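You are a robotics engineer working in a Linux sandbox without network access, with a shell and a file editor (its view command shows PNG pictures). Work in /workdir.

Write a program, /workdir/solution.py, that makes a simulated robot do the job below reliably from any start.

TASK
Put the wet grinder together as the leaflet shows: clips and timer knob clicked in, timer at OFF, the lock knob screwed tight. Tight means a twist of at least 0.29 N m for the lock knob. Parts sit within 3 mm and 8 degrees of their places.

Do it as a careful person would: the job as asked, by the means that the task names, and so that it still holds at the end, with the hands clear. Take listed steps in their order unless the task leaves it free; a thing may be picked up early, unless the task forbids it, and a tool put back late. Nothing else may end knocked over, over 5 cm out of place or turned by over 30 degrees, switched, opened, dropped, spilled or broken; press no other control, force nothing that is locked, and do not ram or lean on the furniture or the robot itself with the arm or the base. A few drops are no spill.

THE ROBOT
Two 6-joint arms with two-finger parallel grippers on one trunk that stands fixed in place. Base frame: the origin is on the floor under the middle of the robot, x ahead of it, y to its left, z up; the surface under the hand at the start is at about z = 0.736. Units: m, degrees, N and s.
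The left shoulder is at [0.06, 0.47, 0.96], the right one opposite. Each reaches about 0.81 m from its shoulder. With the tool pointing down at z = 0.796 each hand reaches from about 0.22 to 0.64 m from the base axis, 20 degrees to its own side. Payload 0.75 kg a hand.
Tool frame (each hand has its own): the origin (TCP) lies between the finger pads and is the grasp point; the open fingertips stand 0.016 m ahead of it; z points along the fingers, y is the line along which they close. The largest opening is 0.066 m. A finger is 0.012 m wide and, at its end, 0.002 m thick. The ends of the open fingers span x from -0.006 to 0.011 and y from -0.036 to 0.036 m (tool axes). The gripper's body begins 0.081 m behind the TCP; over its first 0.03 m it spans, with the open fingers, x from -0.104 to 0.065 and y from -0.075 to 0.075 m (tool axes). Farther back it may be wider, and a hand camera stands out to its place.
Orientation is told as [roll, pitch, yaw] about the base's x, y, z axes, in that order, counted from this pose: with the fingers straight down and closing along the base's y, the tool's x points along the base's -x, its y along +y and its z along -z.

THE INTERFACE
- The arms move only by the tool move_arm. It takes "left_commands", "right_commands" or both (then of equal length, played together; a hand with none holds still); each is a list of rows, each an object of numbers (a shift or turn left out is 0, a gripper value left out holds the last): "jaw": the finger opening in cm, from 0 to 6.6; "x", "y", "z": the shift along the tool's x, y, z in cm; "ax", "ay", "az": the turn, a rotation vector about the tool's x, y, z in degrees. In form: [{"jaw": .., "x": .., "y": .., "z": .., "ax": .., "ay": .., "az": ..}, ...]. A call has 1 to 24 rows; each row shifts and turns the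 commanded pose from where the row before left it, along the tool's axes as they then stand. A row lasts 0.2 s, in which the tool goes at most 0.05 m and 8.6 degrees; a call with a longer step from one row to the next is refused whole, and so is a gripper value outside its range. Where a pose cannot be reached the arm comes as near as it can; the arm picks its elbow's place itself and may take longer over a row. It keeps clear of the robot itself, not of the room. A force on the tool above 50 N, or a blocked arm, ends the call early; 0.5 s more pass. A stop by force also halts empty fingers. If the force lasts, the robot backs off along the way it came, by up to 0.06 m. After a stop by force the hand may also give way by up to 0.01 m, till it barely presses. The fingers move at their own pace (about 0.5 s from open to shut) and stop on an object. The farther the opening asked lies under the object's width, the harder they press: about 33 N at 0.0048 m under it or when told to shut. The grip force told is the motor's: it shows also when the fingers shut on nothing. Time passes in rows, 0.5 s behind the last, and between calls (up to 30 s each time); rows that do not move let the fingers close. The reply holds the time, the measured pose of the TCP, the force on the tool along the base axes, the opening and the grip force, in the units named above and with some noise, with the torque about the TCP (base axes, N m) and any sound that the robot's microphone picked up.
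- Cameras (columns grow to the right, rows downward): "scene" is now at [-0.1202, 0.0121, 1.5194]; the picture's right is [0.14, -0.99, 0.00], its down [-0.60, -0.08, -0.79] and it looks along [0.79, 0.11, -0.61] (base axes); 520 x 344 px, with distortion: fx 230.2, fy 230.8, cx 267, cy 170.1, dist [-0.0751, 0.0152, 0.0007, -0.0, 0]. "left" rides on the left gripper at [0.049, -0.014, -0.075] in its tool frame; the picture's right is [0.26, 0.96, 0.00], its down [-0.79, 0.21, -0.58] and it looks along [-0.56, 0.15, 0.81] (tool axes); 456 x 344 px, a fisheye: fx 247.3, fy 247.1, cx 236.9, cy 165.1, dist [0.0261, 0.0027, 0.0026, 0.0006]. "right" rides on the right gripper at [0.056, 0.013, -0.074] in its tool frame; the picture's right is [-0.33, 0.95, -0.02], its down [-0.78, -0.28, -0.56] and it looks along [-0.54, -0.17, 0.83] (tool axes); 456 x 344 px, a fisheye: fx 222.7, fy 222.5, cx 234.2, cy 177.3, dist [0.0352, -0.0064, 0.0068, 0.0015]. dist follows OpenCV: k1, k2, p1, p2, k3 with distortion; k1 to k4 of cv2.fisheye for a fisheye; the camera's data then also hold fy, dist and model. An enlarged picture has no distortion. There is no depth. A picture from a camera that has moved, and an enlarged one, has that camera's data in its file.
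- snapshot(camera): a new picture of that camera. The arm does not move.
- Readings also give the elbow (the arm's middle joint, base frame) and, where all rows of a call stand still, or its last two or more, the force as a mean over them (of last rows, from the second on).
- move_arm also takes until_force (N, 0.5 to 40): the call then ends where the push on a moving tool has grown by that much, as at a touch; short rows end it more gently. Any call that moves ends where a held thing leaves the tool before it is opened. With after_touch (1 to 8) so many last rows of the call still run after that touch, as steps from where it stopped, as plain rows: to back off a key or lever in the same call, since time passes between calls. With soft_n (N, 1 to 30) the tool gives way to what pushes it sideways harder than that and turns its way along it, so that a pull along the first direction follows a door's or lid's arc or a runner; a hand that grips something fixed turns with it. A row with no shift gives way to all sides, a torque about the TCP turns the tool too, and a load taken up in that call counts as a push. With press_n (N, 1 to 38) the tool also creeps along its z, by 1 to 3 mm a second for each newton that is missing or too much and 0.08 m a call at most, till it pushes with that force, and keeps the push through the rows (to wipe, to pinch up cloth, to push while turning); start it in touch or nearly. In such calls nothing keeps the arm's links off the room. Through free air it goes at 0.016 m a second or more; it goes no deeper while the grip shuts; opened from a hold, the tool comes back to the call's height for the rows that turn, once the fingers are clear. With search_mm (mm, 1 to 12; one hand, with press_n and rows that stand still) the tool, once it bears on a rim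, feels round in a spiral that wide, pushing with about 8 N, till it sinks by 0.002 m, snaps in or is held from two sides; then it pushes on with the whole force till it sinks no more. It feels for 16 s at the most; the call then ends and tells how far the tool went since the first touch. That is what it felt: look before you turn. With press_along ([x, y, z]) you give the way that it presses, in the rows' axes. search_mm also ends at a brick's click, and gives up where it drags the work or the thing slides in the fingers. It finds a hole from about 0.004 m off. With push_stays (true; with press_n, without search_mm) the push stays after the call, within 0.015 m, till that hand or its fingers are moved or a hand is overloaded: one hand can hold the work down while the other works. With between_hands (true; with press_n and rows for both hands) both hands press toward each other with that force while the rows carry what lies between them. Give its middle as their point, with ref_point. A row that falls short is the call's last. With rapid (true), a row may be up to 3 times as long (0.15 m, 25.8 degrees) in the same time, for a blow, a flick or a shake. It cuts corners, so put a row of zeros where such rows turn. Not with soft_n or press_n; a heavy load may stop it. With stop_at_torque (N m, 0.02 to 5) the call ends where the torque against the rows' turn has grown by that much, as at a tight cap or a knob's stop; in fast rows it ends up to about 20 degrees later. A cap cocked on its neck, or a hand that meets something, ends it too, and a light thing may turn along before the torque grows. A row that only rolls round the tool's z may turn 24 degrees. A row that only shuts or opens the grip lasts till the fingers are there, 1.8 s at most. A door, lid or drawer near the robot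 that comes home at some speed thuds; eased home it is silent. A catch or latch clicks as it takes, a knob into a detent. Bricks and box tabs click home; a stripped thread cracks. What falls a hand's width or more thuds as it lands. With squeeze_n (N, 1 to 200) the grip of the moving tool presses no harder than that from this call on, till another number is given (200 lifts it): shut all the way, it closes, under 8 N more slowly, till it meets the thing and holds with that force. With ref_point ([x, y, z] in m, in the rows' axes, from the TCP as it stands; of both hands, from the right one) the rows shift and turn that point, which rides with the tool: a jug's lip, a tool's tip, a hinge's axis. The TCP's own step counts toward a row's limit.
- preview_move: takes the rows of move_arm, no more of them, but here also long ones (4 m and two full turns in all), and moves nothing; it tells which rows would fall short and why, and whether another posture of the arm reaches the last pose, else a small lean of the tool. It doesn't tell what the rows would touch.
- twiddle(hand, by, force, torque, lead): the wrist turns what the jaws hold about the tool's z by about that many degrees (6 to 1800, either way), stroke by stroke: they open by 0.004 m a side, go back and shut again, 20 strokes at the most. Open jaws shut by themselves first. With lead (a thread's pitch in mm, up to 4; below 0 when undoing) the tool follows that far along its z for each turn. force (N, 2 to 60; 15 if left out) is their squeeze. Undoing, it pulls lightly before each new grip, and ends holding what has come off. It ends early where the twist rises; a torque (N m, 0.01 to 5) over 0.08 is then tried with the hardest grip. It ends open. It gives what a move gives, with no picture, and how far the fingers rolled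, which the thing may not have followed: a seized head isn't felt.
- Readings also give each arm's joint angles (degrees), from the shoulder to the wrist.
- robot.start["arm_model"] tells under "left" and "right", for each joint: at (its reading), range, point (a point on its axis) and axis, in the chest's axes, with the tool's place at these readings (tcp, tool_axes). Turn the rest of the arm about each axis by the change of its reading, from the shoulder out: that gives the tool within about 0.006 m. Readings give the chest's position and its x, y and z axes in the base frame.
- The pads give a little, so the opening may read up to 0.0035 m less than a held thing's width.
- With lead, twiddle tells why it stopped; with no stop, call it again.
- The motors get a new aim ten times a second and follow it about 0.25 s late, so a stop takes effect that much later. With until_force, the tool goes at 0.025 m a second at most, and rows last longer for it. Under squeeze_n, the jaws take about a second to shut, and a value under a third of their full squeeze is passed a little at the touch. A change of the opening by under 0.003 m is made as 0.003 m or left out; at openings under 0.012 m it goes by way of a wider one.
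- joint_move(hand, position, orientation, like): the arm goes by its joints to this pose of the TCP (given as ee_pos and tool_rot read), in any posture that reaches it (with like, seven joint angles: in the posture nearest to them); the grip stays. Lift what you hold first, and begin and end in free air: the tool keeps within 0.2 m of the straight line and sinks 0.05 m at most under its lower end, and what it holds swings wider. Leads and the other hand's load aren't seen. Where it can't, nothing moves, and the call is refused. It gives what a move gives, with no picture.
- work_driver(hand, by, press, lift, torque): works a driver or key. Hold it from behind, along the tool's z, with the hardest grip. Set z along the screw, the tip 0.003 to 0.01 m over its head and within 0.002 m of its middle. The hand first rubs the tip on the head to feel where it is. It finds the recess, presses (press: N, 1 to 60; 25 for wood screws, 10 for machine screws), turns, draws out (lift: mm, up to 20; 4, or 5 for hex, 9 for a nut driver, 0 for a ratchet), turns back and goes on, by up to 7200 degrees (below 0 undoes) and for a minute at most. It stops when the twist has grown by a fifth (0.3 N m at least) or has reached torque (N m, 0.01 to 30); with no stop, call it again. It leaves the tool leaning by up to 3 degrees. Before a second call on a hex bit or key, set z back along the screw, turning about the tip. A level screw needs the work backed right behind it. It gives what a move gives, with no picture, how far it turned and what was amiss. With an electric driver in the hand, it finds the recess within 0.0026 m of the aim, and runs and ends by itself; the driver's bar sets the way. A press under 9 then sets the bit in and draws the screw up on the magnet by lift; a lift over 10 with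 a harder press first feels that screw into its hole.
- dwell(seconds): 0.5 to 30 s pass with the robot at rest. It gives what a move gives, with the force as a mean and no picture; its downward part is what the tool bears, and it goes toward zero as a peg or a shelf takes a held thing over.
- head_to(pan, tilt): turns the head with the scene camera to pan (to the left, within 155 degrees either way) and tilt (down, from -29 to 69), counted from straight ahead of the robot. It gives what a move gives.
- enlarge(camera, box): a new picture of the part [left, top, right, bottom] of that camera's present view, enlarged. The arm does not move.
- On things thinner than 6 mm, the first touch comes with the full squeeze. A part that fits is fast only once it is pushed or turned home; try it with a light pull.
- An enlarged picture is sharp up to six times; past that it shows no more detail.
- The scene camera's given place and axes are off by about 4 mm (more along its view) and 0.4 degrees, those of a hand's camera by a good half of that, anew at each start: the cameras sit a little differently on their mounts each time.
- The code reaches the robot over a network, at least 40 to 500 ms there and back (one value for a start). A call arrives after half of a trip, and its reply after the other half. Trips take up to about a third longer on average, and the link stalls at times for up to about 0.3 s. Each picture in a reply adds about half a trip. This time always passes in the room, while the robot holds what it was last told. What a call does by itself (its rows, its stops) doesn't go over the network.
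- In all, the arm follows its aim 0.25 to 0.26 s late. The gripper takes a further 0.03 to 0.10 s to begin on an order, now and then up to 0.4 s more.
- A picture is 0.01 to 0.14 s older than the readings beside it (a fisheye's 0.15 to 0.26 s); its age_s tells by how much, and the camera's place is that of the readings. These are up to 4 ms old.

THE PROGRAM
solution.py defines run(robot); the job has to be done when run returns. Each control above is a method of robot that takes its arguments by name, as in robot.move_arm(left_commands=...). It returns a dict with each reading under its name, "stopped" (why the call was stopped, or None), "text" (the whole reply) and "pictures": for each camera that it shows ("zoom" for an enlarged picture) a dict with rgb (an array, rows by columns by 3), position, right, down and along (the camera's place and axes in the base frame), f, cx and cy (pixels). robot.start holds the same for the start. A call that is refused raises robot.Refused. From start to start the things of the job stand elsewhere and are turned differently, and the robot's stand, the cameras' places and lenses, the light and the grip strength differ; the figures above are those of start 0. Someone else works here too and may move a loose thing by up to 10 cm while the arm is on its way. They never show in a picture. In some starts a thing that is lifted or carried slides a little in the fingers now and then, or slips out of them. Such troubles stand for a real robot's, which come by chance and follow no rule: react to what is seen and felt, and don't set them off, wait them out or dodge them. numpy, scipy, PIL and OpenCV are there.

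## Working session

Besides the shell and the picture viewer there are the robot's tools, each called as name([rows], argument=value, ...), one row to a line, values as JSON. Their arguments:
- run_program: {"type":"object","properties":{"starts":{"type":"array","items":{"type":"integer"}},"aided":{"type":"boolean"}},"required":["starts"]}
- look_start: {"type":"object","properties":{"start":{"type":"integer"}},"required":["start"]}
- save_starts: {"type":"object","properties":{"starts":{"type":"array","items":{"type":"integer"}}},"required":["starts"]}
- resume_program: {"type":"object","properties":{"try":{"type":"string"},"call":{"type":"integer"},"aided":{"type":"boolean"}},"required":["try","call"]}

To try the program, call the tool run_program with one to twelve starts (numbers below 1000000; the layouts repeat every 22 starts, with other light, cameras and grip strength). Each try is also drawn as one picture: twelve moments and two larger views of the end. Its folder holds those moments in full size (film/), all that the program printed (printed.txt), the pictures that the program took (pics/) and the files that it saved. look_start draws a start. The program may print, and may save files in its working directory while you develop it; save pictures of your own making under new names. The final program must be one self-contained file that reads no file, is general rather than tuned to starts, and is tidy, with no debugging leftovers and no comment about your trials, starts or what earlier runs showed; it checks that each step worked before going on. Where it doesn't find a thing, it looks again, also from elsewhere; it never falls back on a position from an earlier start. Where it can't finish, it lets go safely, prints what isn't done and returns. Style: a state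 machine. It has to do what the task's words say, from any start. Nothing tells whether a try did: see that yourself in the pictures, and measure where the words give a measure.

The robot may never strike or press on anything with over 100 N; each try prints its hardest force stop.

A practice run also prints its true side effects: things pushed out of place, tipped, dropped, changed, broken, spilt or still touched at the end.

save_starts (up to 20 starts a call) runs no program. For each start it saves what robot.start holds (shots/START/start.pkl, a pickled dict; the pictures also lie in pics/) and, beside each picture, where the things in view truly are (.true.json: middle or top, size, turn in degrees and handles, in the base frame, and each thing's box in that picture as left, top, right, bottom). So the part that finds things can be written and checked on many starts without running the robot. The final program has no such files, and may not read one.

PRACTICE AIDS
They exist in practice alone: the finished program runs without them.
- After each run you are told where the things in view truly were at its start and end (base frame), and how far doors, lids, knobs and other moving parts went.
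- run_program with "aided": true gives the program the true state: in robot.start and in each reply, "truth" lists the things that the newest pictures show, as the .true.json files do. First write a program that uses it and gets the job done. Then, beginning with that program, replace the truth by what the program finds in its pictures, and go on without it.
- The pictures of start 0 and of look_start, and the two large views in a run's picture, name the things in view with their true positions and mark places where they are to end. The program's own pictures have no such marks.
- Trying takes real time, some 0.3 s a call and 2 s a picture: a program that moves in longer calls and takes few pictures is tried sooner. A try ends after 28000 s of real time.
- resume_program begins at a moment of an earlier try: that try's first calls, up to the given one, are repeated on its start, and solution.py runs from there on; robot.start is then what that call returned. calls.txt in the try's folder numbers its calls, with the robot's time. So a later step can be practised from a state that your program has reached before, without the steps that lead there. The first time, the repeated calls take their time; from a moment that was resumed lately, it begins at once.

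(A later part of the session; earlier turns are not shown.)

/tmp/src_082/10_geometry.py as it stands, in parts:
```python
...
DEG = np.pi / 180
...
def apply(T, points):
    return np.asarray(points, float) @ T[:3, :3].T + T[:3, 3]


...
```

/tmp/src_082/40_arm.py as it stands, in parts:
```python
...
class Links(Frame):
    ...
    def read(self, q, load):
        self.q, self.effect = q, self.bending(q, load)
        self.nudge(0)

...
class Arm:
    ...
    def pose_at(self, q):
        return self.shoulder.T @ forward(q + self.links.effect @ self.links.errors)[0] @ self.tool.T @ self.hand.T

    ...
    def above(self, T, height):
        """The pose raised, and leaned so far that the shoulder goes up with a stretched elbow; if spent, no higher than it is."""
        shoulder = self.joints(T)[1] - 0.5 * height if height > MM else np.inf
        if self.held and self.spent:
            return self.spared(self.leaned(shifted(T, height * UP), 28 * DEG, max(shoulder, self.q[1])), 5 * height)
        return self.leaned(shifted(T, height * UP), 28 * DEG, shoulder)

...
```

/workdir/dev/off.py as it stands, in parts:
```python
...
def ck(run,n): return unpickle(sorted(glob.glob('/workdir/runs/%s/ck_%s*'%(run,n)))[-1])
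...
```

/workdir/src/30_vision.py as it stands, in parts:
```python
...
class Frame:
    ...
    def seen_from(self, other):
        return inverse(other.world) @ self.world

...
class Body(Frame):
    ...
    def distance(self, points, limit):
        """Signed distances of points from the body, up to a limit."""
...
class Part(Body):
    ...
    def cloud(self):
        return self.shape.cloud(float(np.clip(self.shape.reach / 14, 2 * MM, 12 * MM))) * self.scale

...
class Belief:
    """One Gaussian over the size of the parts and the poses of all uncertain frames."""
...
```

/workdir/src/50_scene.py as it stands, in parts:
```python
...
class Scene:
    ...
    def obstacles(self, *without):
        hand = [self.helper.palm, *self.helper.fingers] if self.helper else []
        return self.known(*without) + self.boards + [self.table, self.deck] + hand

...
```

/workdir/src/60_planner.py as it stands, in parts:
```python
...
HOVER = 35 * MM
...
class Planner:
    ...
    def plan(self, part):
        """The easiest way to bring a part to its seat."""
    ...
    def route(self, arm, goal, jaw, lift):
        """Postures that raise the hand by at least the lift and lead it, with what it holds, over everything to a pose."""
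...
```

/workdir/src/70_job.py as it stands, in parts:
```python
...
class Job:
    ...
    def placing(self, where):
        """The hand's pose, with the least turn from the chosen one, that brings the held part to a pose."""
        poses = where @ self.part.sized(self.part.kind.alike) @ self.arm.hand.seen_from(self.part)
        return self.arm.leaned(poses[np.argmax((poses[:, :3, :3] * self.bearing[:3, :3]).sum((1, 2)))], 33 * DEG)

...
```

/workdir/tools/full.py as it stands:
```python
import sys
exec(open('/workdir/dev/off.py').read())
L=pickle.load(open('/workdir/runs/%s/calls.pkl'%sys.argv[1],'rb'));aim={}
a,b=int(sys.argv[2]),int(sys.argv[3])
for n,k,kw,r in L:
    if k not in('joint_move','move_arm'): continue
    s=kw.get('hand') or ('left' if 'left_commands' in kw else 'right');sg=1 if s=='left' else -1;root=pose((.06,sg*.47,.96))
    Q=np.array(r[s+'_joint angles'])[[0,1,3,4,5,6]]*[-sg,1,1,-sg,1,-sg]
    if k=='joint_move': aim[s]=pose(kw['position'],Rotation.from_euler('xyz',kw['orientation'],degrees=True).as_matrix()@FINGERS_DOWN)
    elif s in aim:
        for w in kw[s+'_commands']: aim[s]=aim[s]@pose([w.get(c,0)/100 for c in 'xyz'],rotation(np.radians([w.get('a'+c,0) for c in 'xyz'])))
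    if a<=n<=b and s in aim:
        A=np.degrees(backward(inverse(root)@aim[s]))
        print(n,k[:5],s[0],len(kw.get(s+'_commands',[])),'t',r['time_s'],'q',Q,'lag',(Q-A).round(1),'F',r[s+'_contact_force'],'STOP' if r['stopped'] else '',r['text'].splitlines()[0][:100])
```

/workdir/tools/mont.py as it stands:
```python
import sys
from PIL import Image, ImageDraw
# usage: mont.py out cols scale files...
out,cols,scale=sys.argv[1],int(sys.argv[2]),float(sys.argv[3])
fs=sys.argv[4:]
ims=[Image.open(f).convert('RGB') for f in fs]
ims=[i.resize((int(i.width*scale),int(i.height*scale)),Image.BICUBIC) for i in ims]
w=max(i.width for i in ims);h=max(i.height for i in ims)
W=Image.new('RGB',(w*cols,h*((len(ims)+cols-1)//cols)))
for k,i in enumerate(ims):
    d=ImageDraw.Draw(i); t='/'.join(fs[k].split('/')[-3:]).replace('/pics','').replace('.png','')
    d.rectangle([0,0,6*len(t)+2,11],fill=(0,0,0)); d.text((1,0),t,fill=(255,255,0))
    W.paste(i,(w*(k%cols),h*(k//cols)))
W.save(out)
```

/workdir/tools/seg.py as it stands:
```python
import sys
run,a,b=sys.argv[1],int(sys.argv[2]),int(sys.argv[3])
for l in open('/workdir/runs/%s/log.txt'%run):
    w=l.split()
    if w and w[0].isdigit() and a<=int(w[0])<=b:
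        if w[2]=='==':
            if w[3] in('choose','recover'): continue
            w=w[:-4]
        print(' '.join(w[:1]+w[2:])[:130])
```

```bash
cd /workdir && cat src/40_arm.py
```

```text
# ---------------------------------------------------------------- the arms

class Trouble(Exception):
    """A step did not work."""


UPPER_ARM = np.array([0.05955, 0, 0.3])
FOREARM, WRIST = 0.3, 0.1997
LOWEST = np.array([-150, -100, 26, -165, 11, -170]) * DEG  # the wrist stays bent: straight, it may flip
HIGHEST = np.array([150, 68, 150, 165, 122, 170]) * DEG
STIFFNESS = np.array([2.6, 4.6, 4.6, 4.6, 4.6, 4.6]) / DEG  # N m per radian
GENTLE = np.array([1.2, 0.65, 1.0, 3.0, 2.0, 3.0]) * DEG  # the joints' steps per row under a heavy load
SLIGHT, LIGHT, HEAVY = 0.05, 0.2, 0.75  # kg
FAR_OUT = 58 * DEG  # beyond this angle the shoulder lifts little more than the arm itself
FINGERS_DOWN = np.diag([-1.0, 1.0, -1.0])


def tool_pose(p, heading, tilt):
    return pose(p, rot_z(heading) @ rot_y(np.pi - tilt))


def forward(q):
    """The tool's pose from the shoulder, and the twists that the joints give it."""
    waist = rot_z(q[0])
    elbow = waist @ rot_y(q[1]) @ UPPER_ARM
    forearm = waist @ rot_y(q[1] + q[2]) @ rot_z(q[3])
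    wrist = elbow + FOREARM * forearm[:, 2]
    R = forearm @ rot_y(q[4]) @ rot_z(q[5])
    p = wrist + WRIST * R[:, 2]
    axes = np.array([UP, waist[:, 1], waist[:, 1], forearm[:, 2], forearm[:, 1], R[:, 2]])
    pivots = np.array([0 * p, 0 * p, elbow, wrist, wrist, wrist])
    return pose(p, R), np.vstack([np.cross(axes, p - pivots).T, axes.T])


def backward(T):
    """Joint angles for any number of tool poses from the shoulder."""
    x, y, z = np.moveaxis(T[..., :3, 3] - WRIST * T[..., :3, 2], -1, 0)
    upper, kink = np.linalg.norm(UPPER_ARM), np.arctan2(UPPER_ARM[0], UPPER_ARM[2])
    bend = np.arccos(np.clip((x * x + y * y + z * z - upper ** 2 - FOREARM ** 2) / (2 * upper * FOREARM), -1, 1))
    q1, q3 = np.arctan2(y, x), bend + kink
    q2 = np.arctan2(np.hypot(x, y), z) - np.arctan2(FOREARM * np.sin(bend), upper + FOREARM * np.cos(bend)) - kink
    c1, s1, c3, s3 = (f(a)[..., None] for a in (q1, q2 + q3) for f in (np.cos, np.sin))
    out, side, up = c1 * T[..., 0, :] + s1 * T[..., 1, :], c1 * T[..., 1, :] - s1 * T[..., 0, :], T[..., 2, :]
    under, along = c3 * out - s3 * up, s3 * out + c3 * up
    q4, q6 = np.arctan2(side[..., 2], under[..., 2]), np.arctan2(along[..., 1], -along[..., 0])
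    return np.stack([q1, q2, q3, q4, np.arccos(np.clip(along[..., 2], -1, 1)), q6], -1)


def leeway(q):
    """How far the nearest joint is from the end of its range."""
    return np.minimum(q - LOWEST, HIGHEST - q).min(-1)


def sag(q, way, load):
    """How far the soft joints come to rest from their aim after moving the given way."""
    weight = 6.1 * np.sin(q[1] + 11.2 * DEG) + 3.7 * np.sin(q[1] + q[2]) + 0.2
    moment = -load * forward(q)[1][2]
    give = np.array([0, 0.175 * weight + 0.15, 0.33, 0, 0.03, 0]) + moment * [0, 2.33, 1.75, 3, 3, 3]
    friction = np.array([0.15, 0.085 * weight + 0.55 + 0.72 * moment[1], 0.43, 0.15, 0.22, 0.22])
    return (give - way * friction) * DEG


def eased(count):
    """Shares of a way for so many rows, slower at both ends."""
    pace = np.minimum(np.minimum(np.arange(count), np.arange(count)[::-1]) + 1, 2.5)
    return np.cumsum(pace) / pace.sum()


class Links(Frame):
    """The arm from shoulder to tool. Its unknowns are the joints' offsets and their give under load."""
    size = 9

    def __init__(self, parent):
        super().__init__(parent=parent)
        self.errors = np.zeros(self.size)
        self.read(np.zeros(6), 0.0)

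    @staticmethod
    def bending(q, load):
        """What each unknown adds to the joint angles."""
        levers = -forward(q)[1][2]
        torque = 9.8 * load * levers + [0, 14, 11, 0, 3.5, 0] * levers - [0, 6, 4, 0, 0, 0]
        return np.c_[np.eye(6), np.diag(torque)[:, [1, 2, 4]]]

    def read(self, q, load):
        self.q, self.effect = q, self.bending(q, load)
        self.nudge(0)

    def basis(self):
        return self.twists

    def nudge(self, change):
        self.errors = self.errors + change
        self.T, twists = forward(self.q + self.effect @ self.errors)
        self.twists = twists @ self.effect


class Ear:
    """Remembers whether the last sound of a push fit was that of going home."""

    def __init__(self):
        self.snapped = False

    def hear(self, reply):
        for sound in re.findall(r"\b(snap|pop)\b", reply["text"].partition("heard")[2]):
            self.snapped = sound == "snap"


class Arm:
    """One arm: where its hand truly is, and moves that allow for its soft joints."""

    def __init__(self, robot, side, belief, ear):
        self.robot, self.side, self.belief, self.ear = robot, side, belief, ear
        self.sign = 1 if side == "left" else -1
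        self.root = pose((0.06, self.sign * 0.47, 0.96))
        self.shoulder, self.tool, self.hand, self.grip, self.camera = (Frame() for _ in range(5))
        self.links = Links(self.shoulder)
        mount = inverse(self.told_pose(robot.start)) @ camera_pose(robot.start["pictures"][side])
        belief.put(self.shoulder, None, self.root, spread(2.5, 0.2))
        belief.loosen(self.links, np.array([1.0, 1.0, 1.0, 2.0, 2.0, 2.0, 0.1, 0.1, 0.4]) * DEG)
        belief.put(self.tool, self.links, np.eye(4), spread(1.5, (0.7, 0.7, 2.0)))
        belief.put(self.hand, self.tool, np.eye(4), spread(0.5, 0.12))
        belief.put(self.grip, self.hand, pose(FINGERTIP), spread(0, 0))
        belief.put(self.camera, self.hand, mount, spread(2.3, 0.23))
        self.fingers = [Body(FINGERS[s], parent=self.hand) for s in (-1, 1)]
        self.palm = Body(palm_shape(mount[:3, 3]), parent=self.hand)
        self.held = None
        self.spent = False  # whether the shoulder may be too weak to lift what is held
        self.aim = None  # the pose that the robot was last told, while that is known exactly
        self.bias = np.zeros((3, 6))  # what the joints sag beyond the rule, by their way: none, up, down
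        self.take(robot.start)

    # readings

    def told_pose(self, reply):
        R = Rotation.from_euler("xyz", reply[self.side + "_tool_rot"], degrees=True).as_matrix()
        return pose(reply[self.side + "_ee_pos"], R @ FINGERS_DOWN)

    @property
    def load(self):
        return self.held.mass if self.held else 0.0

    @property
    def stretched(self):
        """Below this angle of the elbow, it strains the arm when shoulder and elbow work against each other."""
        return (55 + 12 * self.load if self.load > LIGHT else 52) * DEG

    def take(self, reply):
        q = np.radians(reply[self.side + "_joint angles"])[[0, 1, 3, 4, 5, 6]]
        q[[0, 3, 5]] *= -self.sign
        T, twists = forward(q)
        scaled = twists / spread(1, 1)[:, None]
        miss = difference(self.told_pose(reply), self.root @ T) / spread(1, 1)
        self.q = q + np.linalg.solve(scaled.T @ scaled + np.eye(6) / DEG ** 2, scaled.T @ miss)
        keep = np.exp(-np.abs(self.q - self.links.q).max() / (15 * DEG))
        self.links.read(self.q, self.load)
        self.hand.T = nudged(np.eye(4), keep * difference(self.hand.T, np.eye(4)))
        self.belief.loosen(self.hand, spread(0.6, 0.15) * (1 + self.load) * np.sqrt(1 - keep ** 2), keep)
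        self.reply, self.width = reply, reply[self.side + "_gripper_width"]
        self.force, self.torque = np.array(reply[self.side + "_contact_force"]), np.array(reply[self.side + "_moment"])
        for finger, s in zip(self.fingers, (-1, 1)):
            finger.T = pose((0, s * self.width / 2, 0))

    def joints(self, poses):
        """The joint readings at which the hand truly has these poses."""
        T = inverse(self.shoulder.T) @ poses @ inverse(self.tool.T @ self.hand.T)
        q = backward(T)
        return q - (self.links.bending(q, self.load) if q.ndim == 1 else self.links.effect) @ self.links.errors

    def pose_at(self, q):
        return self.shoulder.T @ forward(q + self.links.effect @ self.links.errors)[0] @ self.tool.T @ self.hand.T

    def tip(self, T):
        """Where the fingertips are, or what they hold, when the hand has a pose."""
        return apply(T, self.held.seen_from(self.hand)[:3, 3] if self.held else FINGERTIP)

    def leaning(self, point, angle):
        """The turn about a point that leans a hand toward the shoulder."""
        return about(point, rotation(angle * unit(np.cross(point - self.root[:3, 3], UP))))

    def leaned(self, T, elbow=LOWEST[2], shoulder=np.inf):
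        """The pose, leaned about its tip as far as the arm's length demands."""
        lean = self.leaning(self.tip(T), 0.3 * DEG)
        for _ in range(100):
            q = self.joints(T)
            if q[2] > elbow and (q[1] < min(shoulder, HIGHEST[1]) or q[2] > self.stretched):
                break
            T = lean @ T
        return T

    def above(self, T, height):
        """The pose raised, and leaned so far that the shoulder goes up with a stretched elbow; if spent, no higher than it is."""
        shoulder = self.joints(T)[1] - 0.5 * height if height > MM else np.inf
        if self.held and self.spent:
            return self.spared(self.leaned(shifted(T, height * UP), 28 * DEG, max(shoulder, self.q[1])), 5 * height)
        return self.leaned(shifted(T, height * UP), 28 * DEG, shoulder)

    def spared(self, T, more=0.0):
        """The pose, leaned outward a little about a weighty load so that the shoulder need not lift it."""
        lean = self.leaning(self.tip(T), -0.1 * DEG)
        for _ in range(int(10 + 30 * self.load + 10 * more / DEG) * (self.load > LIGHT)):
            q = self.joints(T)
            if q[1] > self.q[1] or q[2] < 28 * DEG:
                break
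            T = lean @ T
        return T

    def swayed(self, T, shift):
        """The pose with its tip shifted by the wrist alone."""
        wrist = apply(T, -WRIST * UP)
        lever = self.tip(T) - wrist
        return about(wrist, rotation(np.cross(lever, shift) / (lever @ lever))) @ T

    # commands

    def jump(self, q):
        """Goes to a posture by a move that tells the robot its aim anew."""
        aim = self.root @ forward(q)[0]
        angles = Rotation.from_matrix(aim[:3, :3] @ FINGERS_DOWN).as_euler("xyz", degrees=True)
        self.aim, like = None, np.degrees(np.insert(q * [-self.sign, 1, 1, -self.sign, 1, -self.sign], 2, 0))
        self.take(self.robot.joint_move(hand=self.side, position=aim[:3, 3].tolist(), orientation=angles.tolist(),
                                        like=like.tolist()))
        self.check_stop()
        self.aim = aim

    def check_stop(self):
        if self.reply["stopped"] or "out of reach" in self.reply["text"]:
            raise Trouble(f"the {self.side} arm was stopped: {self.reply['stopped'] or 'out of reach'}")

    def rows_to(self, aim, least):
        twist = difference(aim, self.aim)
        count = int(max(np.linalg.norm(twist[:3]) / 0.049, np.linalg.norm(twist[3:]) / (8.5 * DEG), least)) + 1
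        rows = []
        for _ in range(count):
            step = self.aim[:3, :3].T @ twist.reshape(2, 3).T / count
            rows.append(dict(zip(("x", "y", "z", "ax", "ay", "az"), np.r_[step[:, 0] * 100, step[:, 1] / DEG].tolist())))
            self.aim = nudged(self.aim, twist / count)
        return rows

    def send(self, rows, **how):
        aim, self.aim = self.aim, None
        for k in range(0, len(rows), 24):
            self.take(self.robot.move_arm(**{self.side + "_commands": rows[k:k + 24]}, **how))
            self.ear.hear(self.reply)
            self.check_stop()
        self.aim = aim

    def aim_for(self, q, way, force=0.0):
        torque = np.broadcast_to(force, 3) @ forward(q)[1][:3]
        return q - sag(q, way, self.load) - self.bias[way, range(6)] + (torque + 0.16 * way * np.abs(torque)) / STIFFNESS

    def follow(self, postures, force=0.0, jaw=None, jaw_row=0, free=True, gentle=False, **how):
        """Goes through joint postures, one for each row, pushing with a force on top of carrying the load.

        Where the way was free, the miss at its end corrects later moves.
        """
        rows, last, way = [], self.q, np.zeros(6, int)
        if self.aim is None:
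            self.jump(self.aim_for(last, way))
        for q, push in zip(postures, np.broadcast_to(force, (len(postures), 3))):
            slight = max(0.08, 0.1 * np.abs(q - last)[1:3].max() / DEG)
            moving = np.abs(q - last) > np.array([0.03, slight, slight, 0.15, 0.1, 0.2]) * DEG
            least = np.abs((q - last) / GENTLE).max() * (gentle or self.load > (SLIGHT if q[1] > FAR_OUT else HEAVY))
            way, last = np.where(moving, np.sign(q - last).astype(int), way), np.where(moving, q, last)
            if moving[1] != moving[2] and q[2] < self.stretched - 5 * DEG:
                way[1:3] = way[1 + moving[2]]
            rows += self.rows_to(self.root @ forward(self.aim_for(q, way, push))[0], least)
        if jaw is not None:
            rows[jaw_row]["jaw"] = float(np.clip(jaw * 100, 0, 6.6))
        self.send(rows, **how)
        if free:
            miss = self.q - postures[-1]
            self.bias += 0.25 * np.clip(miss, -0.6 * DEG, 0.6 * DEG) * np.where(np.array([0, 1, -1])[:, None] == way, 1, 0.4)
            if abs(miss[1]) > 0.7 * DEG:  # after a stall, the robot may drop its aim without saying so
                self.aim = None
            if self.load < LIGHT and np.linalg.norm(forward(self.q)[1][:3] @ miss) > 35 * MM:
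                self.aim = None
                raise Trouble(f"the {self.side} hand has not got to its goal")

    def line(self, goal, step):
        """Postures along the straight way of the hand to a pose."""
        twist = difference(goal, self.hand.world)
        count = int(max(np.linalg.norm(twist[:3]) / step, np.linalg.norm(twist[3:]) / (6 * DEG)) + 1.9)
        return np.array([self.joints(nudged(self.hand.world, share * twist)) for share in eased(count)])

    def slide(self, goal, step=12 * MM, **how):
        self.trace(self.line(goal, step), **how)

    def trace(self, postures, **how):
        if leeway(postures).min() < -3 * DEG or np.abs(np.diff(np.vstack([self.q, postures]), axis=0)).max() > 1.5:
            raise Trouble(f"the {self.side} arm does not reach that far")
        self.follow(postures, **how)

    def push(self, postures, force, **how):
        """Moves in touch with something; a stop by force or torque only ends the move."""
        try:
            self.trace(postures, force=force, free=False, **how)
        except Trouble as trouble:
            note(str(trouble)[:80])
            if self.aim is not None:
                raise

    def relax(self):
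        self.push(np.array([self.q] * 2), 0)

    def set_jaw(self, width, **how):
        """Moves the fingers alone; what became of that shows in their opening."""
        with contextlib.suppress(Trouble):
            self.send([{"jaw": float(np.clip(width * 100, 0, 6.6))}], **how)

    def cloud(self, width):
        """Points on the hand at an opening, and the room that each needs."""
        points = np.vstack([FINGERS[s].cloud(5 * MM) + [0, s * width / 2, 0] for s in (-1, 1)]
                           + [self.palm.shape.cloud(11 * MM)])
        return points, MM + 0.1 * (FINGERTIP[2] - points[:, 2])
```

```bash
cd /workdir && python tools/seg.py 084_start203 385 425 | cut -c1-260; echo; python tools/full.py 084_start203 388 399 | cut -c1-260; ls runs/084_start203/ck_* | tail -40 | xargs -n1 basename | tr '\n' ' '
```

```text
385 insert 3 [1.1, 2.0, 11.9] [-0.7, 1.4, 14.9]
387 insert 4 [0.2, 2.1, 11.8] [1.5, 1.9, 12.8]
389 insert 5 [1.0, 3.4, 11.5] [-2.5, -2.5, 14.5]
391 insert 6 [0.3, 1.1, 11.7] [0.5, 1.5, 15.3]
392 TROUBLE the wiper does not go into its place
393 look 8 base:0.68/168 crad:0.10/148 ston:-0.03/82 ston:0.23/78 clip:0.18/20 wipe:0.09/54
393 look 8 base:0.68/167 crad:0.11/149 ston:-0.02/82 ston:0.25/77 clip:0.15/20 wipe:0.10/54
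393 look 8 base:0.68/167 crad:0.11/148 ston:-0.02/82 ston:0.25/77 clip:0.16/20 wipe:0.10/54
393 == put_back wiper
393 == set_aside wiper
394 TROUBLE the right arm was stopped: stopped in row 24 (right hand): the arm was blocked (hand on something outside); the comman
395 look 8 base:0.00/182 drum:0.03/391 crad:-0.01/211 ston:-0.02/100 ston:-0.00/109 clip:-0.00/28 clip:-0.03/30 wipe:0.02/54
395 look 8 base:0.23/176 drum:0.09/392 crad:0.01/215 ston:0.04/98 ston:-0.01/106 clip:-0.01/28 clip:-0.01/22 wipe:-0.01/54
395 look 8 base:0.48/212 drum:0.13/387 crad:0.00/250 ston:-0.01/113 ston:-0.00/103 clip:0.02/28 clip:0.01/24 wipe:0.00/57
395 == put_back wiper
395 == set_aside wiper
397 TROUBLE the right arm was stopped: stopped in row 10 (right hand): the force on the tool passed its limit at 50 N (the reading
397 TROUBLE the wiper has slipped out of the fingers
402 look 8 base:0.37/181 drum:0.10/332 crad:-0.00/247 ston:-0.00/98 ston:-0.00/101 clip:0.04/28 clip:0.01/20 wipe:0.01/58
402 look 8 base:0.51/180 drum:0.08/335 crad:-0.01/247 ston:-0.00/98 ston:-0.01/101 clip:-0.00/28 clip:0.00/20 wipe:0.00/58
402 look 8 base:0.05/203 drum:0.06/388 crad:0.15/312 ston:0.20/126 ston:0.17/121 clip:0.29/28 clip:-0.00/28 wipe:0.33/63
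402 == find wiper
403 look 8 base:0.04/201 drum:0.06/388 crad:0.10/283 ston:0.22/125 ston:0.19/126 clip:0.27/28 clip:0.00/28 wipe:0.30/52
403 look 8 base:0.03/201 drum:0.06/387 crad:0.24/308 ston:0.21/126 ston:0.25/117 clip:0.25/28 clip:-0.00/28 wipe:0.08/64
403 look 8 base:0.01/175 drum:0.17/389 crad:0.11/276 ston:0.21/126 ston:0.17/125 clip:0.14/28 clip:0.20/28 wipe:0.12/50
406 look 5 base:0.29/11 wash:0.09/71 lock:0.05/86 cove:0.11/71 time:-0.08/79
410 look 10 base:0.01/152 drum:0.05/457 crad:0.09/412 ston:0.02/141 ston:0.24/180 clip:0.21/42 clip:-0.05/17 wipe:0.14/108
412 look 8 base:-0.10/176 drum:-0.01/343 crad:0.06/571 ston:0.01/144 ston:-0.01/239 clip:-0.04/42 clip:-0.12/33 wipe:-0.02/115
414 look 1
418 look 10 base:0.03/219 drum:0.07/372 crad:-0.03/202 ston:0.21/120 ston:-0.21/51 clip:0.15/25 wipe:0.13/60 wash:0.01/30 time:-0.
420 look 7 base:0.00/160 drum:0.11/336 crad:0.04/118 ston:0.03/53 ston:-0.05/62 clip:-0.01/19 wipe:0.03/38
422 look 0
423 TROUBLE the right hand has not got to its goal

388 move_ r 4 t 779.1 q [ 64.3  34.5  85.9 -79.9  33.2  98.4] lag [ 0.   2.7  1.1 -0.2 -0.6  0.3] F [-0.3, 1.1, -10.0]  time_s: 779.1
389 move_ r 5 t 780.8 q [ 64.5  35.3  86.4 -84.2  33.2 102.3] lag [-0.1 -1.3 -0.  -0.6 -0.2 -0.3] F [-2.5, -2.5, 14.5]  time_s: 780.8
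390 move_ r 4 t 782.2 q [ 64.2  34.5  86.4 -80.8  33.2 100. ] lag [-0.1  3.1  0.3 -0.5 -0.6  1.2] F [11.6, 20.1, -10.9]  time_s: 782.2
391 move_ r 5 t 783.9 q [ 64.5  34.9  87.  -84.5  33.3 102.8] lag [-0.2 -1.3 -0.3 -0.3 -0.1 -0.5] F [0.5, 1.5, 15.3]  time_s: 783.9
392 move_ r 5 t 785.6 q [ 64.4  33.3  85.8 -77.9  33.7  96.1] lag [-0.1  2.7  1.1  0.  -0.4  0.1] F [0.4, -2.3, -8.9]  time_s: 785.6
394 move_ r 24 t 795.5 q [ 38.4  41.5  60.1  -0.3  89.1 -53.9] lag [  0.7  -4.5   0.6 -12.3  -5.5  14.9] F [10.6, 8.1, 7.0] STOP time_s: 795.5
396 joint r 0 t 799.7 q [ 38.8  41.5  60.2  -1.1  89.1 -53.1] lag [ 0.3  1.6  0.4 -0.5  0.1  0.6] F [-11.6, -6.8, -1.6]  time_s: 799.7
397 move_ r 17 t 802.4 q [  32.    45.1   54.    22.6  100.6 -100.7] lag [  4.5 -17.8   2.6 -18.6  -7.3  39.8] F [-4.7, 3.4, 5.4] STOP time_s: 802.4
398 move_ r 1 t 803.8 q [  31.9   44.8   54.    21.9  100.  -100.3] lag [  4.4 -18.1   2.6 -19.3  -7.9  40.2] F [-6.7, 1.3, 3.6]  time_s: 803.8
399 joint r 0 t 804.7 q [  32.1   44.8   53.9   21.6  100.  -100.2] lag [ 0.2  1.6  0.3  0.   0.2 -0.1] F [0.8, 1.4, 1.4]  time_s: 804.7
ck_289_align_wiper.pkl ck_291_insert_wiper.pkl ck_293_align_wiper.pkl ck_296_insert_wiper.pkl ck_298_recover_wiper.pkl ck_299_align_wiper.pkl ck_301_insert_wiper.pkl ck_303_align_wiper.pkl ck_306_insert_wiper.pkl ck_321_align_wiper.pkl ck_323_insert_wiper.pkl ck_338_recover_wiper.pkl ck_339_align_wiper.pkl ck_341_insert_wiper.pkl ck_356_align_wiper.pkl ck_360_insert_wiper.pkl ck_375_align_wiper.pkl ck_377_insert_wiper.pkl ck_392_recover_wiper.pkl ck_393_put_back_wiper.pkl ck_393_set_aside_wiper.pkl ck_394_recover_wiper.pkl ck_395_put_back_wiper.pkl ck_395_set_aside_wiper.pkl ck_397_recover_wiper.pkl ck_402_choose_wiper.pkl ck_402_find_wiper.pkl ck_423_recover_wiper.pkl ck_428_choose_wiper.pkl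 ck_428_find_wiper.pkl ck_455_recover_wiper.pkl ck_459_choose_wiper.pkl ck_459_find_wiper.pkl ck_485_recover_wiper.pkl ck_489_choose_wiper.pkl ck_489_find_wiper.pkl ck_515_recover_wiper.pkl ck_520_choose_wiper.pkl ck_520_finish_END.pkl ck_520_finish_wiper.pkl 
```

```bash
cd /workdir && cat dev/off.py; cat dev/dbg.py; cat dev/hook.py
```

```text
import glob
for f in sorted(glob.glob('/workdir/src/*.py'))+['/workdir/dev/hook.py','/workdir/dev/dbg.py']: exec(compile(open(f).read(),f,'exec'))
def note(*w): print(*w)
def ck(run,n): return unpickle(sorted(glob.glob('/workdir/runs/%s/ck_%s*'%(run,n)))[-1])
import json
from PIL import Image
def fview(f,camera):
    d=json.load(open(f[:-3]+'json'));d['rgb']=np.array(Image.open(f).convert('RGB'));return View(d,camera)
def jview(d,n,camera):
    w=pickle.load(open(d+'/w%03d.pkl'%n,'rb'));L=w['lens']
    im=cv2.resize(cv2.imread(d+'/v%03d.jpg'%n)[...,::-1],None,fx=1/1.5,fy=1/1.5,interpolation=cv2.INTER_AREA)
    return View(dict(rgb=im,f=L['focus'][0],fy=L['focus'][1],cx=L['centre'][0]+.5,cy=L['centre'][1]+.5,model=L['lens'],dist=L['dist']),camera)
_thumbs={}
def raw_of(d,n,side):
    small=lambda f:cv2.resize(cv2.imread(f),(57,43),interpolation=cv2.INTER_AREA).astype(float)
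    if (d,side) not in _thumbs: _thumbs[d,side]={f:small(f) for f in glob.glob(d+'/pics/*_%s.png'%side)}
    if not os.path.exists(d+'/v%03d.jpg'%n) or not _thumbs[d,side]: return None
    t=small(d+'/v%03d.jpg'%n)
    e,f=min((np.percentile(np.abs(t-x).mean(2),80),f) for f,x in _thumbs[d,side].items())
    return f if e<1.6 else None
class Proxy:
    def __init__(s,robot): s.r=robot;s.n=0;s.t=0;s.truth=None;s.log=[]
    def __getstate__(s): return dict(n=s.n,t=s.t,truth=None,log=[])
    def __setstate__(s,d): s.__dict__.update(d)
    def __getattr__(s,k):
        a=getattr(s.__dict__['r'],k)
        if k in('start','Refused'): return a
        def f(**kw):
            s.n+=1;r=a(**kw);s.t=r.get('time_s',s.t)
            if r.get('pictures'): s.truth=r.get('truth')
            s.log.append((s.n,k,kw,{x:y for x,y in r.items() if x!='pictures'}))
            x=[l for l in r['text'].splitlines() if any(w in l.lower() for w in('sound','heard','click','thud','crack'))]
            if x: note('SOUND',x)
            return r
        return f
PX=None;LOGF=None;NP=[0];JOB=None
def note(*w):
    print('%d %.0fs'%(PX.n,PX.t),*[np.round(x,1 if np.abs(x).max()>.9 else 3).tolist() if isinstance(x,(np.ndarray,float)) else x for x in w],file=LOGF,flush=True)
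_ob=Belief.observe
def _observe(self,view,bodies,others,*a,**k):
    m=_ob(self,view,bodies,others,*a,**k);p=JOB.todo[0] if JOB.todo else None
    cv2.imwrite('v%03d.jpg'%PX.n,overlay(view,list(m)+(JOB.arm.fingers if JOB.arm else []),others,label=' '*22+'%s %s'%(JOB.now,p and p.name)))
    if JOB.arm and JOB.arm.held: cv2.imwrite('r%03d.png'%PX.n,view.raw[...,::-1])
    pickle.dump(dict(lens={k:v for k,v in vars(view).items() if k in('focus','centre','lens','dist')},cam=view.camera.world,scale=self.scale,truth=PX.truth,state=JOB.now,side=JOB.arm and JOB.arm.side,hand=JOB.arm and JOB.arm.hand.world,width=JOB.arm and JOB.arm.width,
        bodies=[(JOB.scene.parts.index(b),b.name,b.world,getattr(b.parent,'name','grip'),m[b].score if b in m else None) for b in bodies]),open('w%03d.pkl'%PX.n,'wb'))
    s=' '.join('%s:%.2f/%d'%(b.name[:4],x.score,x.count) for b,x in m.items() if b in(p,JOB.scene.base,JOB.scene.cradle) or x.score<.4)
    e=''
    for b in m:
        T=[b.middle-t['centre'] for t in PX.truth or [] if TRUE.get(t['name'])==b.name]
        if T and b in(p,JOB.scene.base): e+=' %s%s'%(b.name[:4],(min(T,key=np.linalg.norm)*1000).round(1).tolist())
    note('  look',len(m),s,e);return m
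Belief.observe=_observe
class Done(Exception): pass
def tr(name,near):
    return min([t for t in PX.truth if TRUE.get(t['name'])==name],key=lambda t:np.linalg.norm(near-t['centre']))
def save(self,name):
    class Pk(pickle.Pickler):
        def persistent_id(s,o):
            if isinstance(o,type) and globals().get(o.__name__) is o and o.__module__==Job.__module__: return o.__name__
            return SHAPES.get(id(o))
    with open('ck_%03d_%s_%s.pkl'%(PX.n,self.now,name.split()[0]),'wb') as f: Pk(f).dump(self)
def _step(self,state):
    self.now=state.__name__;name=self.todo[0].name if self.todo else '-'
    note('==',self.now,name,'cpu %.0f mem %d'%(time.process_time(),__import__('resource').getrusage(0).ru_maxrss>>10))
    save(self,name)
    if STOP(self.now,name): raise Done
    try: return state()
    except Trouble as t: note('TROUBLE',t);raise
Job.step=_step
View.__getstate__=lambda s:{k:v for k,v in vars(s).items() if k not in('rgb','tone','fields','raw')}
KINDS=catalogue();catalogue=lambda:KINDS
SHAPES={**{id(k):('kind',i) for i,k in enumerate(KINDS)},**{id(k.shape):('shape',i) for i,k in enumerate(KINDS)},**{id(v):('finger',i) for i,v in FINGERS.items()}}
STOP=lambda state,part:False
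RESUME=None;AFTER=None
def unpickle(path):
    class Up(pickle.Unpickler):
        def persistent_load(s,i): return globals()[i] if isinstance(i,str) else FINGERS[i[1]] if i[0]=='finger' else KINDS[i[1]] if i[0]=='kind' else KINDS[i[1]].shape
    J=Up(open(path,'rb')).load();J.planner.fouling={}
    if hasattr(J,'upright') and not hasattr(J,'drag'):
        J.stage=J.choose;J.drag=12.;J.rounds=J.presses=0;J.bearing=J.upright;J.scene.sides={a:J.scene.table.at+(.57,a.sign*.29,0) for a in J.arms}
        for p in J.scene.parts: p.done=p not in J.todo;p.fast=False
        for a in J.arms: a.snapped=False;J.scene.eyes[a].palette=Palette()
    if not hasattr(J,'ear'):
        J.ear=Ear()
        for a in J.arms: a.ear=J.ear
    return J
def run(robot):
    global PX,LOGF,JOB
    LOGF=open('log.txt','w')
    try:
        if RESUME and robot.start.get('time_s',1)>0:
            JOB=unpickle(RESUME);PX=JOB.robot;PX.r=robot
            AFTER(JOB) if AFTER else JOB.run(getattr(JOB,JOB.now))
        else:
            pickle.dump(robot.start,open('start.pkl','wb'));PX=Proxy(robot);JOB=Job(PX);JOB.run()
    except Done: pass
    except Exception: print(traceback.format_exc()[-900:])
    save(JOB,'END');pickle.dump(PX.log,open('calls.pkl','wb'));print('left:',[p.name for p in JOB.todo][:1])
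Arm.spent=False;Part.handled=False;Planner.failed=[]
Part.lost_at_seat=False;Job.retries=0
Scene.helper=None
Job.catches=0
Part.footing=property(lambda s:np.clip(s.shape.half[:2].min(),.006,.02),lambda s,v:None)
import pickle,time,os,sys,traceback
np.set_printoptions(suppress=True,linewidth=200,precision=3)
def overlay(view,bodies,others,k=1.5,label=''):
    im=cv2.resize(cv2.cvtColor(view.raw,cv2.COLOR_RGB2BGR),None,fx=k,fy=k,interpolation=cv2.INTER_CUBIC)
    for b in bodies:
        _,uv,n=view.outline(b,others,gap=2.5)
        if len(uv):
            for p,s in zip((uv+.5)*k-.5,view.agreement(uv,n)): cv2.circle(im,(int(p[0]*8),int(p[1]*8)),6,(0,255,0) if s>.3 else (255,0,255),-1,cv2.LINE_AA,3)
    cv2.putText(im,label,(2,14),0,.5,(0,0,0),3);cv2.putText(im,label,(2,14),0,.5,(0,255,255))
    return im
_vi=View.__init__
def _vinit(self,picture,camera): _vi(self,picture,camera);self.raw=np.asarray(picture['rgb'],np.uint8)
View.__init__=_vinit
TRUE={'grinder motor base':'base','drive coupling':'coupling','grinder drum':'drum','seal collar':'collar','roller cradle':'cradle','roller stone':'stone','batter wiper':'wiper','thrust washer':'washer','drum cover':'cover','axle clip':'clip','lock knob':'lock knob','timer knob':'timer knob','pressure sleeve':'sleeve'}
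```

```bash
cd /workdir && cat > /tmp/a.py <<'E'
exec(open('/workdir/dev/off.py').read())
Belief.observe=_ob
J=ck('084_start203','393_set_aside')
arm=J.arm;P=J.planner;sc=J.scene
print('base',sc.base.at,'drum',sc.drum.at,sc.drum.shape.top,'hand',arm.hand.world, 'held',arm.held.world)
where=J.plan.stopover;print('where',where)
b=P.placing(arm,where,HOVER);goal=arm.above(b,.02);print(goal)
way=P.route(arm,goal,arm.width,0)
pts=arm.cloud(arm.width)[0];hp=apply(arm.held.seen_from(arm.hand),arm.held.cloud())
obs=sc.obstacles(arm.held)
for i,q in enumerate(way):
    T=arm.pose_at(q)
    d={getattr(o,'name',None):(round(o.distance(apply(T,pts),.03).min()*1000),round(o.distance(apply(T,hp),.03).min()*1000)) for o in obs}
    print(i,(q/DEG).round(0),T[:3,3].round(3),{k:v for k,v in d.items() if min(v)<29})
E
python /tmp/a.py; python tools/mont.py /tmp/m.jpg 3 0.6 runs/084_start203/v39[35].jpg runs/084_start203/v402.jpg; ls runs/084_start203/ | grep -v -E '^(ck_|v[0-9]|w[0-9]|r[0-9])'
```

```text
base [0.402 0.018 0.745] drum [0.401 0.018 0.834] 0.088 hand [[-0.46  -0.387  0.799  0.43 ]
 [-0.179  0.922  0.343  0.027]
 [-0.87   0.015 -0.493  0.931]
 [ 0.     0.     0.     1.   ]] held [[ 0.934 -0.358 -0.002  0.443]
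 [ 0.358  0.934  0.003  0.032]
 [ 0.001 -0.004  1.     0.893]
 [ 0.     0.     0.     1.   ]]
where [[-0.94  -0.342  0.     0.387]
 [ 0.342 -0.94   0.    -0.154]
 [ 0.     0.     1.     0.754]
 [ 0.     0.     0.     1.   ]]
[[ 0.464 -0.313 -0.829  0.401]
 [-0.17  -0.95   0.263 -0.158]
 [-0.869  0.018 -0.494  0.812]
 [ 0.     0.     0.     1.   ]]
0 [ 64.  32.  85. -75.  34.  93.] [0.43  0.027 0.946] {'base': (8, 30), 'drum': (11, 3), 'collar': (30, 25), 'cradle': (19, 22), 'stone': (30, 23), 'wiper': (17, 30)}
1 [ 64.  32.  85. -75.  34.  93.] [0.43  0.027 0.946] {'base': (8, 30), 'drum': (11, 3), 'collar': (30, 25), 'cradle': (19, 22), 'stone': (30, 23), 'wiper': (17, 30)}
2 [ 64.  32.  85. -75.  34.  93.] [0.43  0.027 0.946] {'base': (8, 30), 'drum': (11, 3), 'collar': (30, 25), 'cradle': (19, 22), 'stone': (30, 23), 'wiper': (17, 30)}
3 [ 64.  32.  85. -75.  34.  93.] [0.43  0.027 0.946] {'base': (8, 30), 'drum': (11, 3), 'collar': (30, 25), 'cradle': (19, 22), 'stone': (30, 23), 'wiper': (17, 30)}
4 [ 64.  32.  85. -75.  34.  92.] [0.43  0.027 0.946] {'base': (7, 30), 'drum': (11, 3), 'collar': (30, 25), 'cradle': (20, 21), 'stone': (30, 23), 'wiper': (17, 30)}
5 [ 63.  33.  84. -70.  37.  84.] [0.444 0.01  0.939] {'base': (-2, 30), 'drum': (11, -1), 'cradle': (16, 16), 'wiper': (12, 30)}
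6 [ 61.  34.  82. -65.  41.  74.] [ 0.458 -0.012  0.93 ] {'base': (4, 30), 'drum': (5, -1), 'cradle': (12, 28), 'clip': (24, 30), 'wiper': (15, 30)}
7 [ 60.  35.  81. -59.  45.  63.] [ 0.469 -0.032  0.921] {'base': (10, 30), 'drum': (-1, -1), 'collar': (28, 30), 'cradle': (18, 18), 'clip': (15, 30), 'wiper': (23, 30)}
8 [ 58.  35.  79. -54.  49.  54.] [ 0.476 -0.052  0.911] {'base': (2, 30), 'drum': (-1, 7), 'cradle': (13, 20), 'clip': (5, 28), 'wiper': (18, 30)}
9 [ 56.  36.  78. -49.  52.  44.] [ 0.479 -0.07   0.901] {'base': (0, 29), 'drum': (-1, 22), 'cradle': (8, 29), 'clip': (-1, 30), 'wiper': (14, 30)}
10 [ 55.  37.  76. -44.  56.  34.] [ 0.48  -0.087  0.891] {'base': (4, 25), 'drum': (-1, 30), 'collar': (26, 30), 'cradle': (11, 30), 'clip': (6, 30), 'wiper': (20, 30)}
11 [ 53.  38.  75. -39.  59.  25.] [ 0.479 -0.102  0.882] {'base': (14, 30), 'drum': (-1, 30), 'collar': (26, 30), 'cradle': (13, 30), 'clip': (9, 30), 'wiper': (25, 30)}
12 [ 52.  39.  73. -34.  63.  16.] [ 0.476 -0.114  0.873] {'base': (24, 30), 'drum': (-1, 30), 'collar': (28, 30), 'cradle': (16, 30), 'clip': (10, 30)}
13 [ 50.  40.  72. -29.  66.   7.] [ 0.472 -0.125  0.866] {'drum': (-1, 30), 'cradle': (12, 30), 'clip': (7, 30)}
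14 [ 49.  40.  71. -24.  69.  -1.] [ 0.466 -0.134  0.86 ] {'drum': (-1, 30), 'cradle': (10, 30), 'clip': (3, 30)}
15 [ 48.  41.  69. -20.  72. -10.] [ 0.46  -0.141  0.854] {'drum': (-1, 30), 'cradle': (12, 30), 'clip': (5, 30)}
16 [ 46.  42.  68. -15.  75. -18.] [ 0.453 -0.146  0.851] {'drum': (-1, 30), 'cradle': (16, 30), 'clip': (8, 30)}
17 [ 45.  42.  67. -11.  78. -26.] [ 0.446 -0.15   0.848] {'drum': (-1, 30), 'cradle': (19, 30), 'clip': (16, 30)}
18 [ 44.  43.  66.  -7.  81. -33.] [ 0.439 -0.152  0.847] {'drum': (-1, 30), 'cradle': (20, 30), 'clip': (15, 30)}
19 [ 42.  44.  65.  -3.  84. -41.] [ 0.433 -0.154  0.847] {'drum': (1, 30), 'cradle': (20, 30), 'clip': (11, 30)}
20 [ 41.  44.  63.   1.  87. -48.] [ 0.427 -0.155  0.848] {'drum': (0, 30), 'cradle': (24, 30), 'clip': (13, 30)}
21 [ 40.  45.  62.   5.  89. -55.] [ 0.421 -0.155  0.85 ] {'drum': (1, 30), 'cradle': (25, 30), 'clip': (17, 30)}
22 [ 39.  46.  61.   9.  92. -62.] [ 0.416 -0.155  0.853] {'drum': (2, 30), 'clip': (22, 30)}
23 [ 38.  46.  60.  12.  94. -69.] [ 0.412 -0.154  0.857] {'drum': (11, 30), 'clip': (27, 30)}
24 [ 37.  47.  59.  16.  97. -75.] [ 0.408 -0.153  0.862] {'drum': (22, 30)}
25 [ 36.  47.  58.  19.  99. -82.] [ 0.405 -0.153  0.868] {}
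26 [ 35.  48.  57.  23. 102. -88.] [ 0.403 -0.152  0.874] {}
27 [ 34.  49.  56.  26. 104. -95.] [ 0.401 -0.152  0.881] {}
28 [  33.   49.   55.   29.  106. -101.] [ 0.4   -0.152  0.889] {}
29 [  32.   50.   54.   33.  109. -107.] [ 0.399 -0.152  0.897] {}
30 [  31.   50.   54.   36.  111. -113.] [ 0.399 -0.153  0.905] {}
31 [  30.   51.   53.   39.  113. -118.] [ 0.399 -0.154  0.913] {}
32 [  29.   51.   52.   42.  115. -124.] [ 0.4   -0.155  0.922] {}
33 [  28.   52.   51.   45.  117. -130.] [ 0.401 -0.158  0.931] {}
34 [  28.   54.   52.   44.  115. -134.] [ 0.401 -0.158  0.901] {}
35 [  28.   58.   53.   43.  112. -138.] [ 0.401 -0.158  0.861] {}
36 [  28.   61.   53.   42.  109. -140.] [ 0.401 -0.158  0.828] {}
37 [  28.   63.   52.   42.  108. -141.] [ 0.401 -0.158  0.812] {}
calls.pkl
calls.txt
film
film.png
log.txt
pics
printed.txt
solution.py
start.pkl
```

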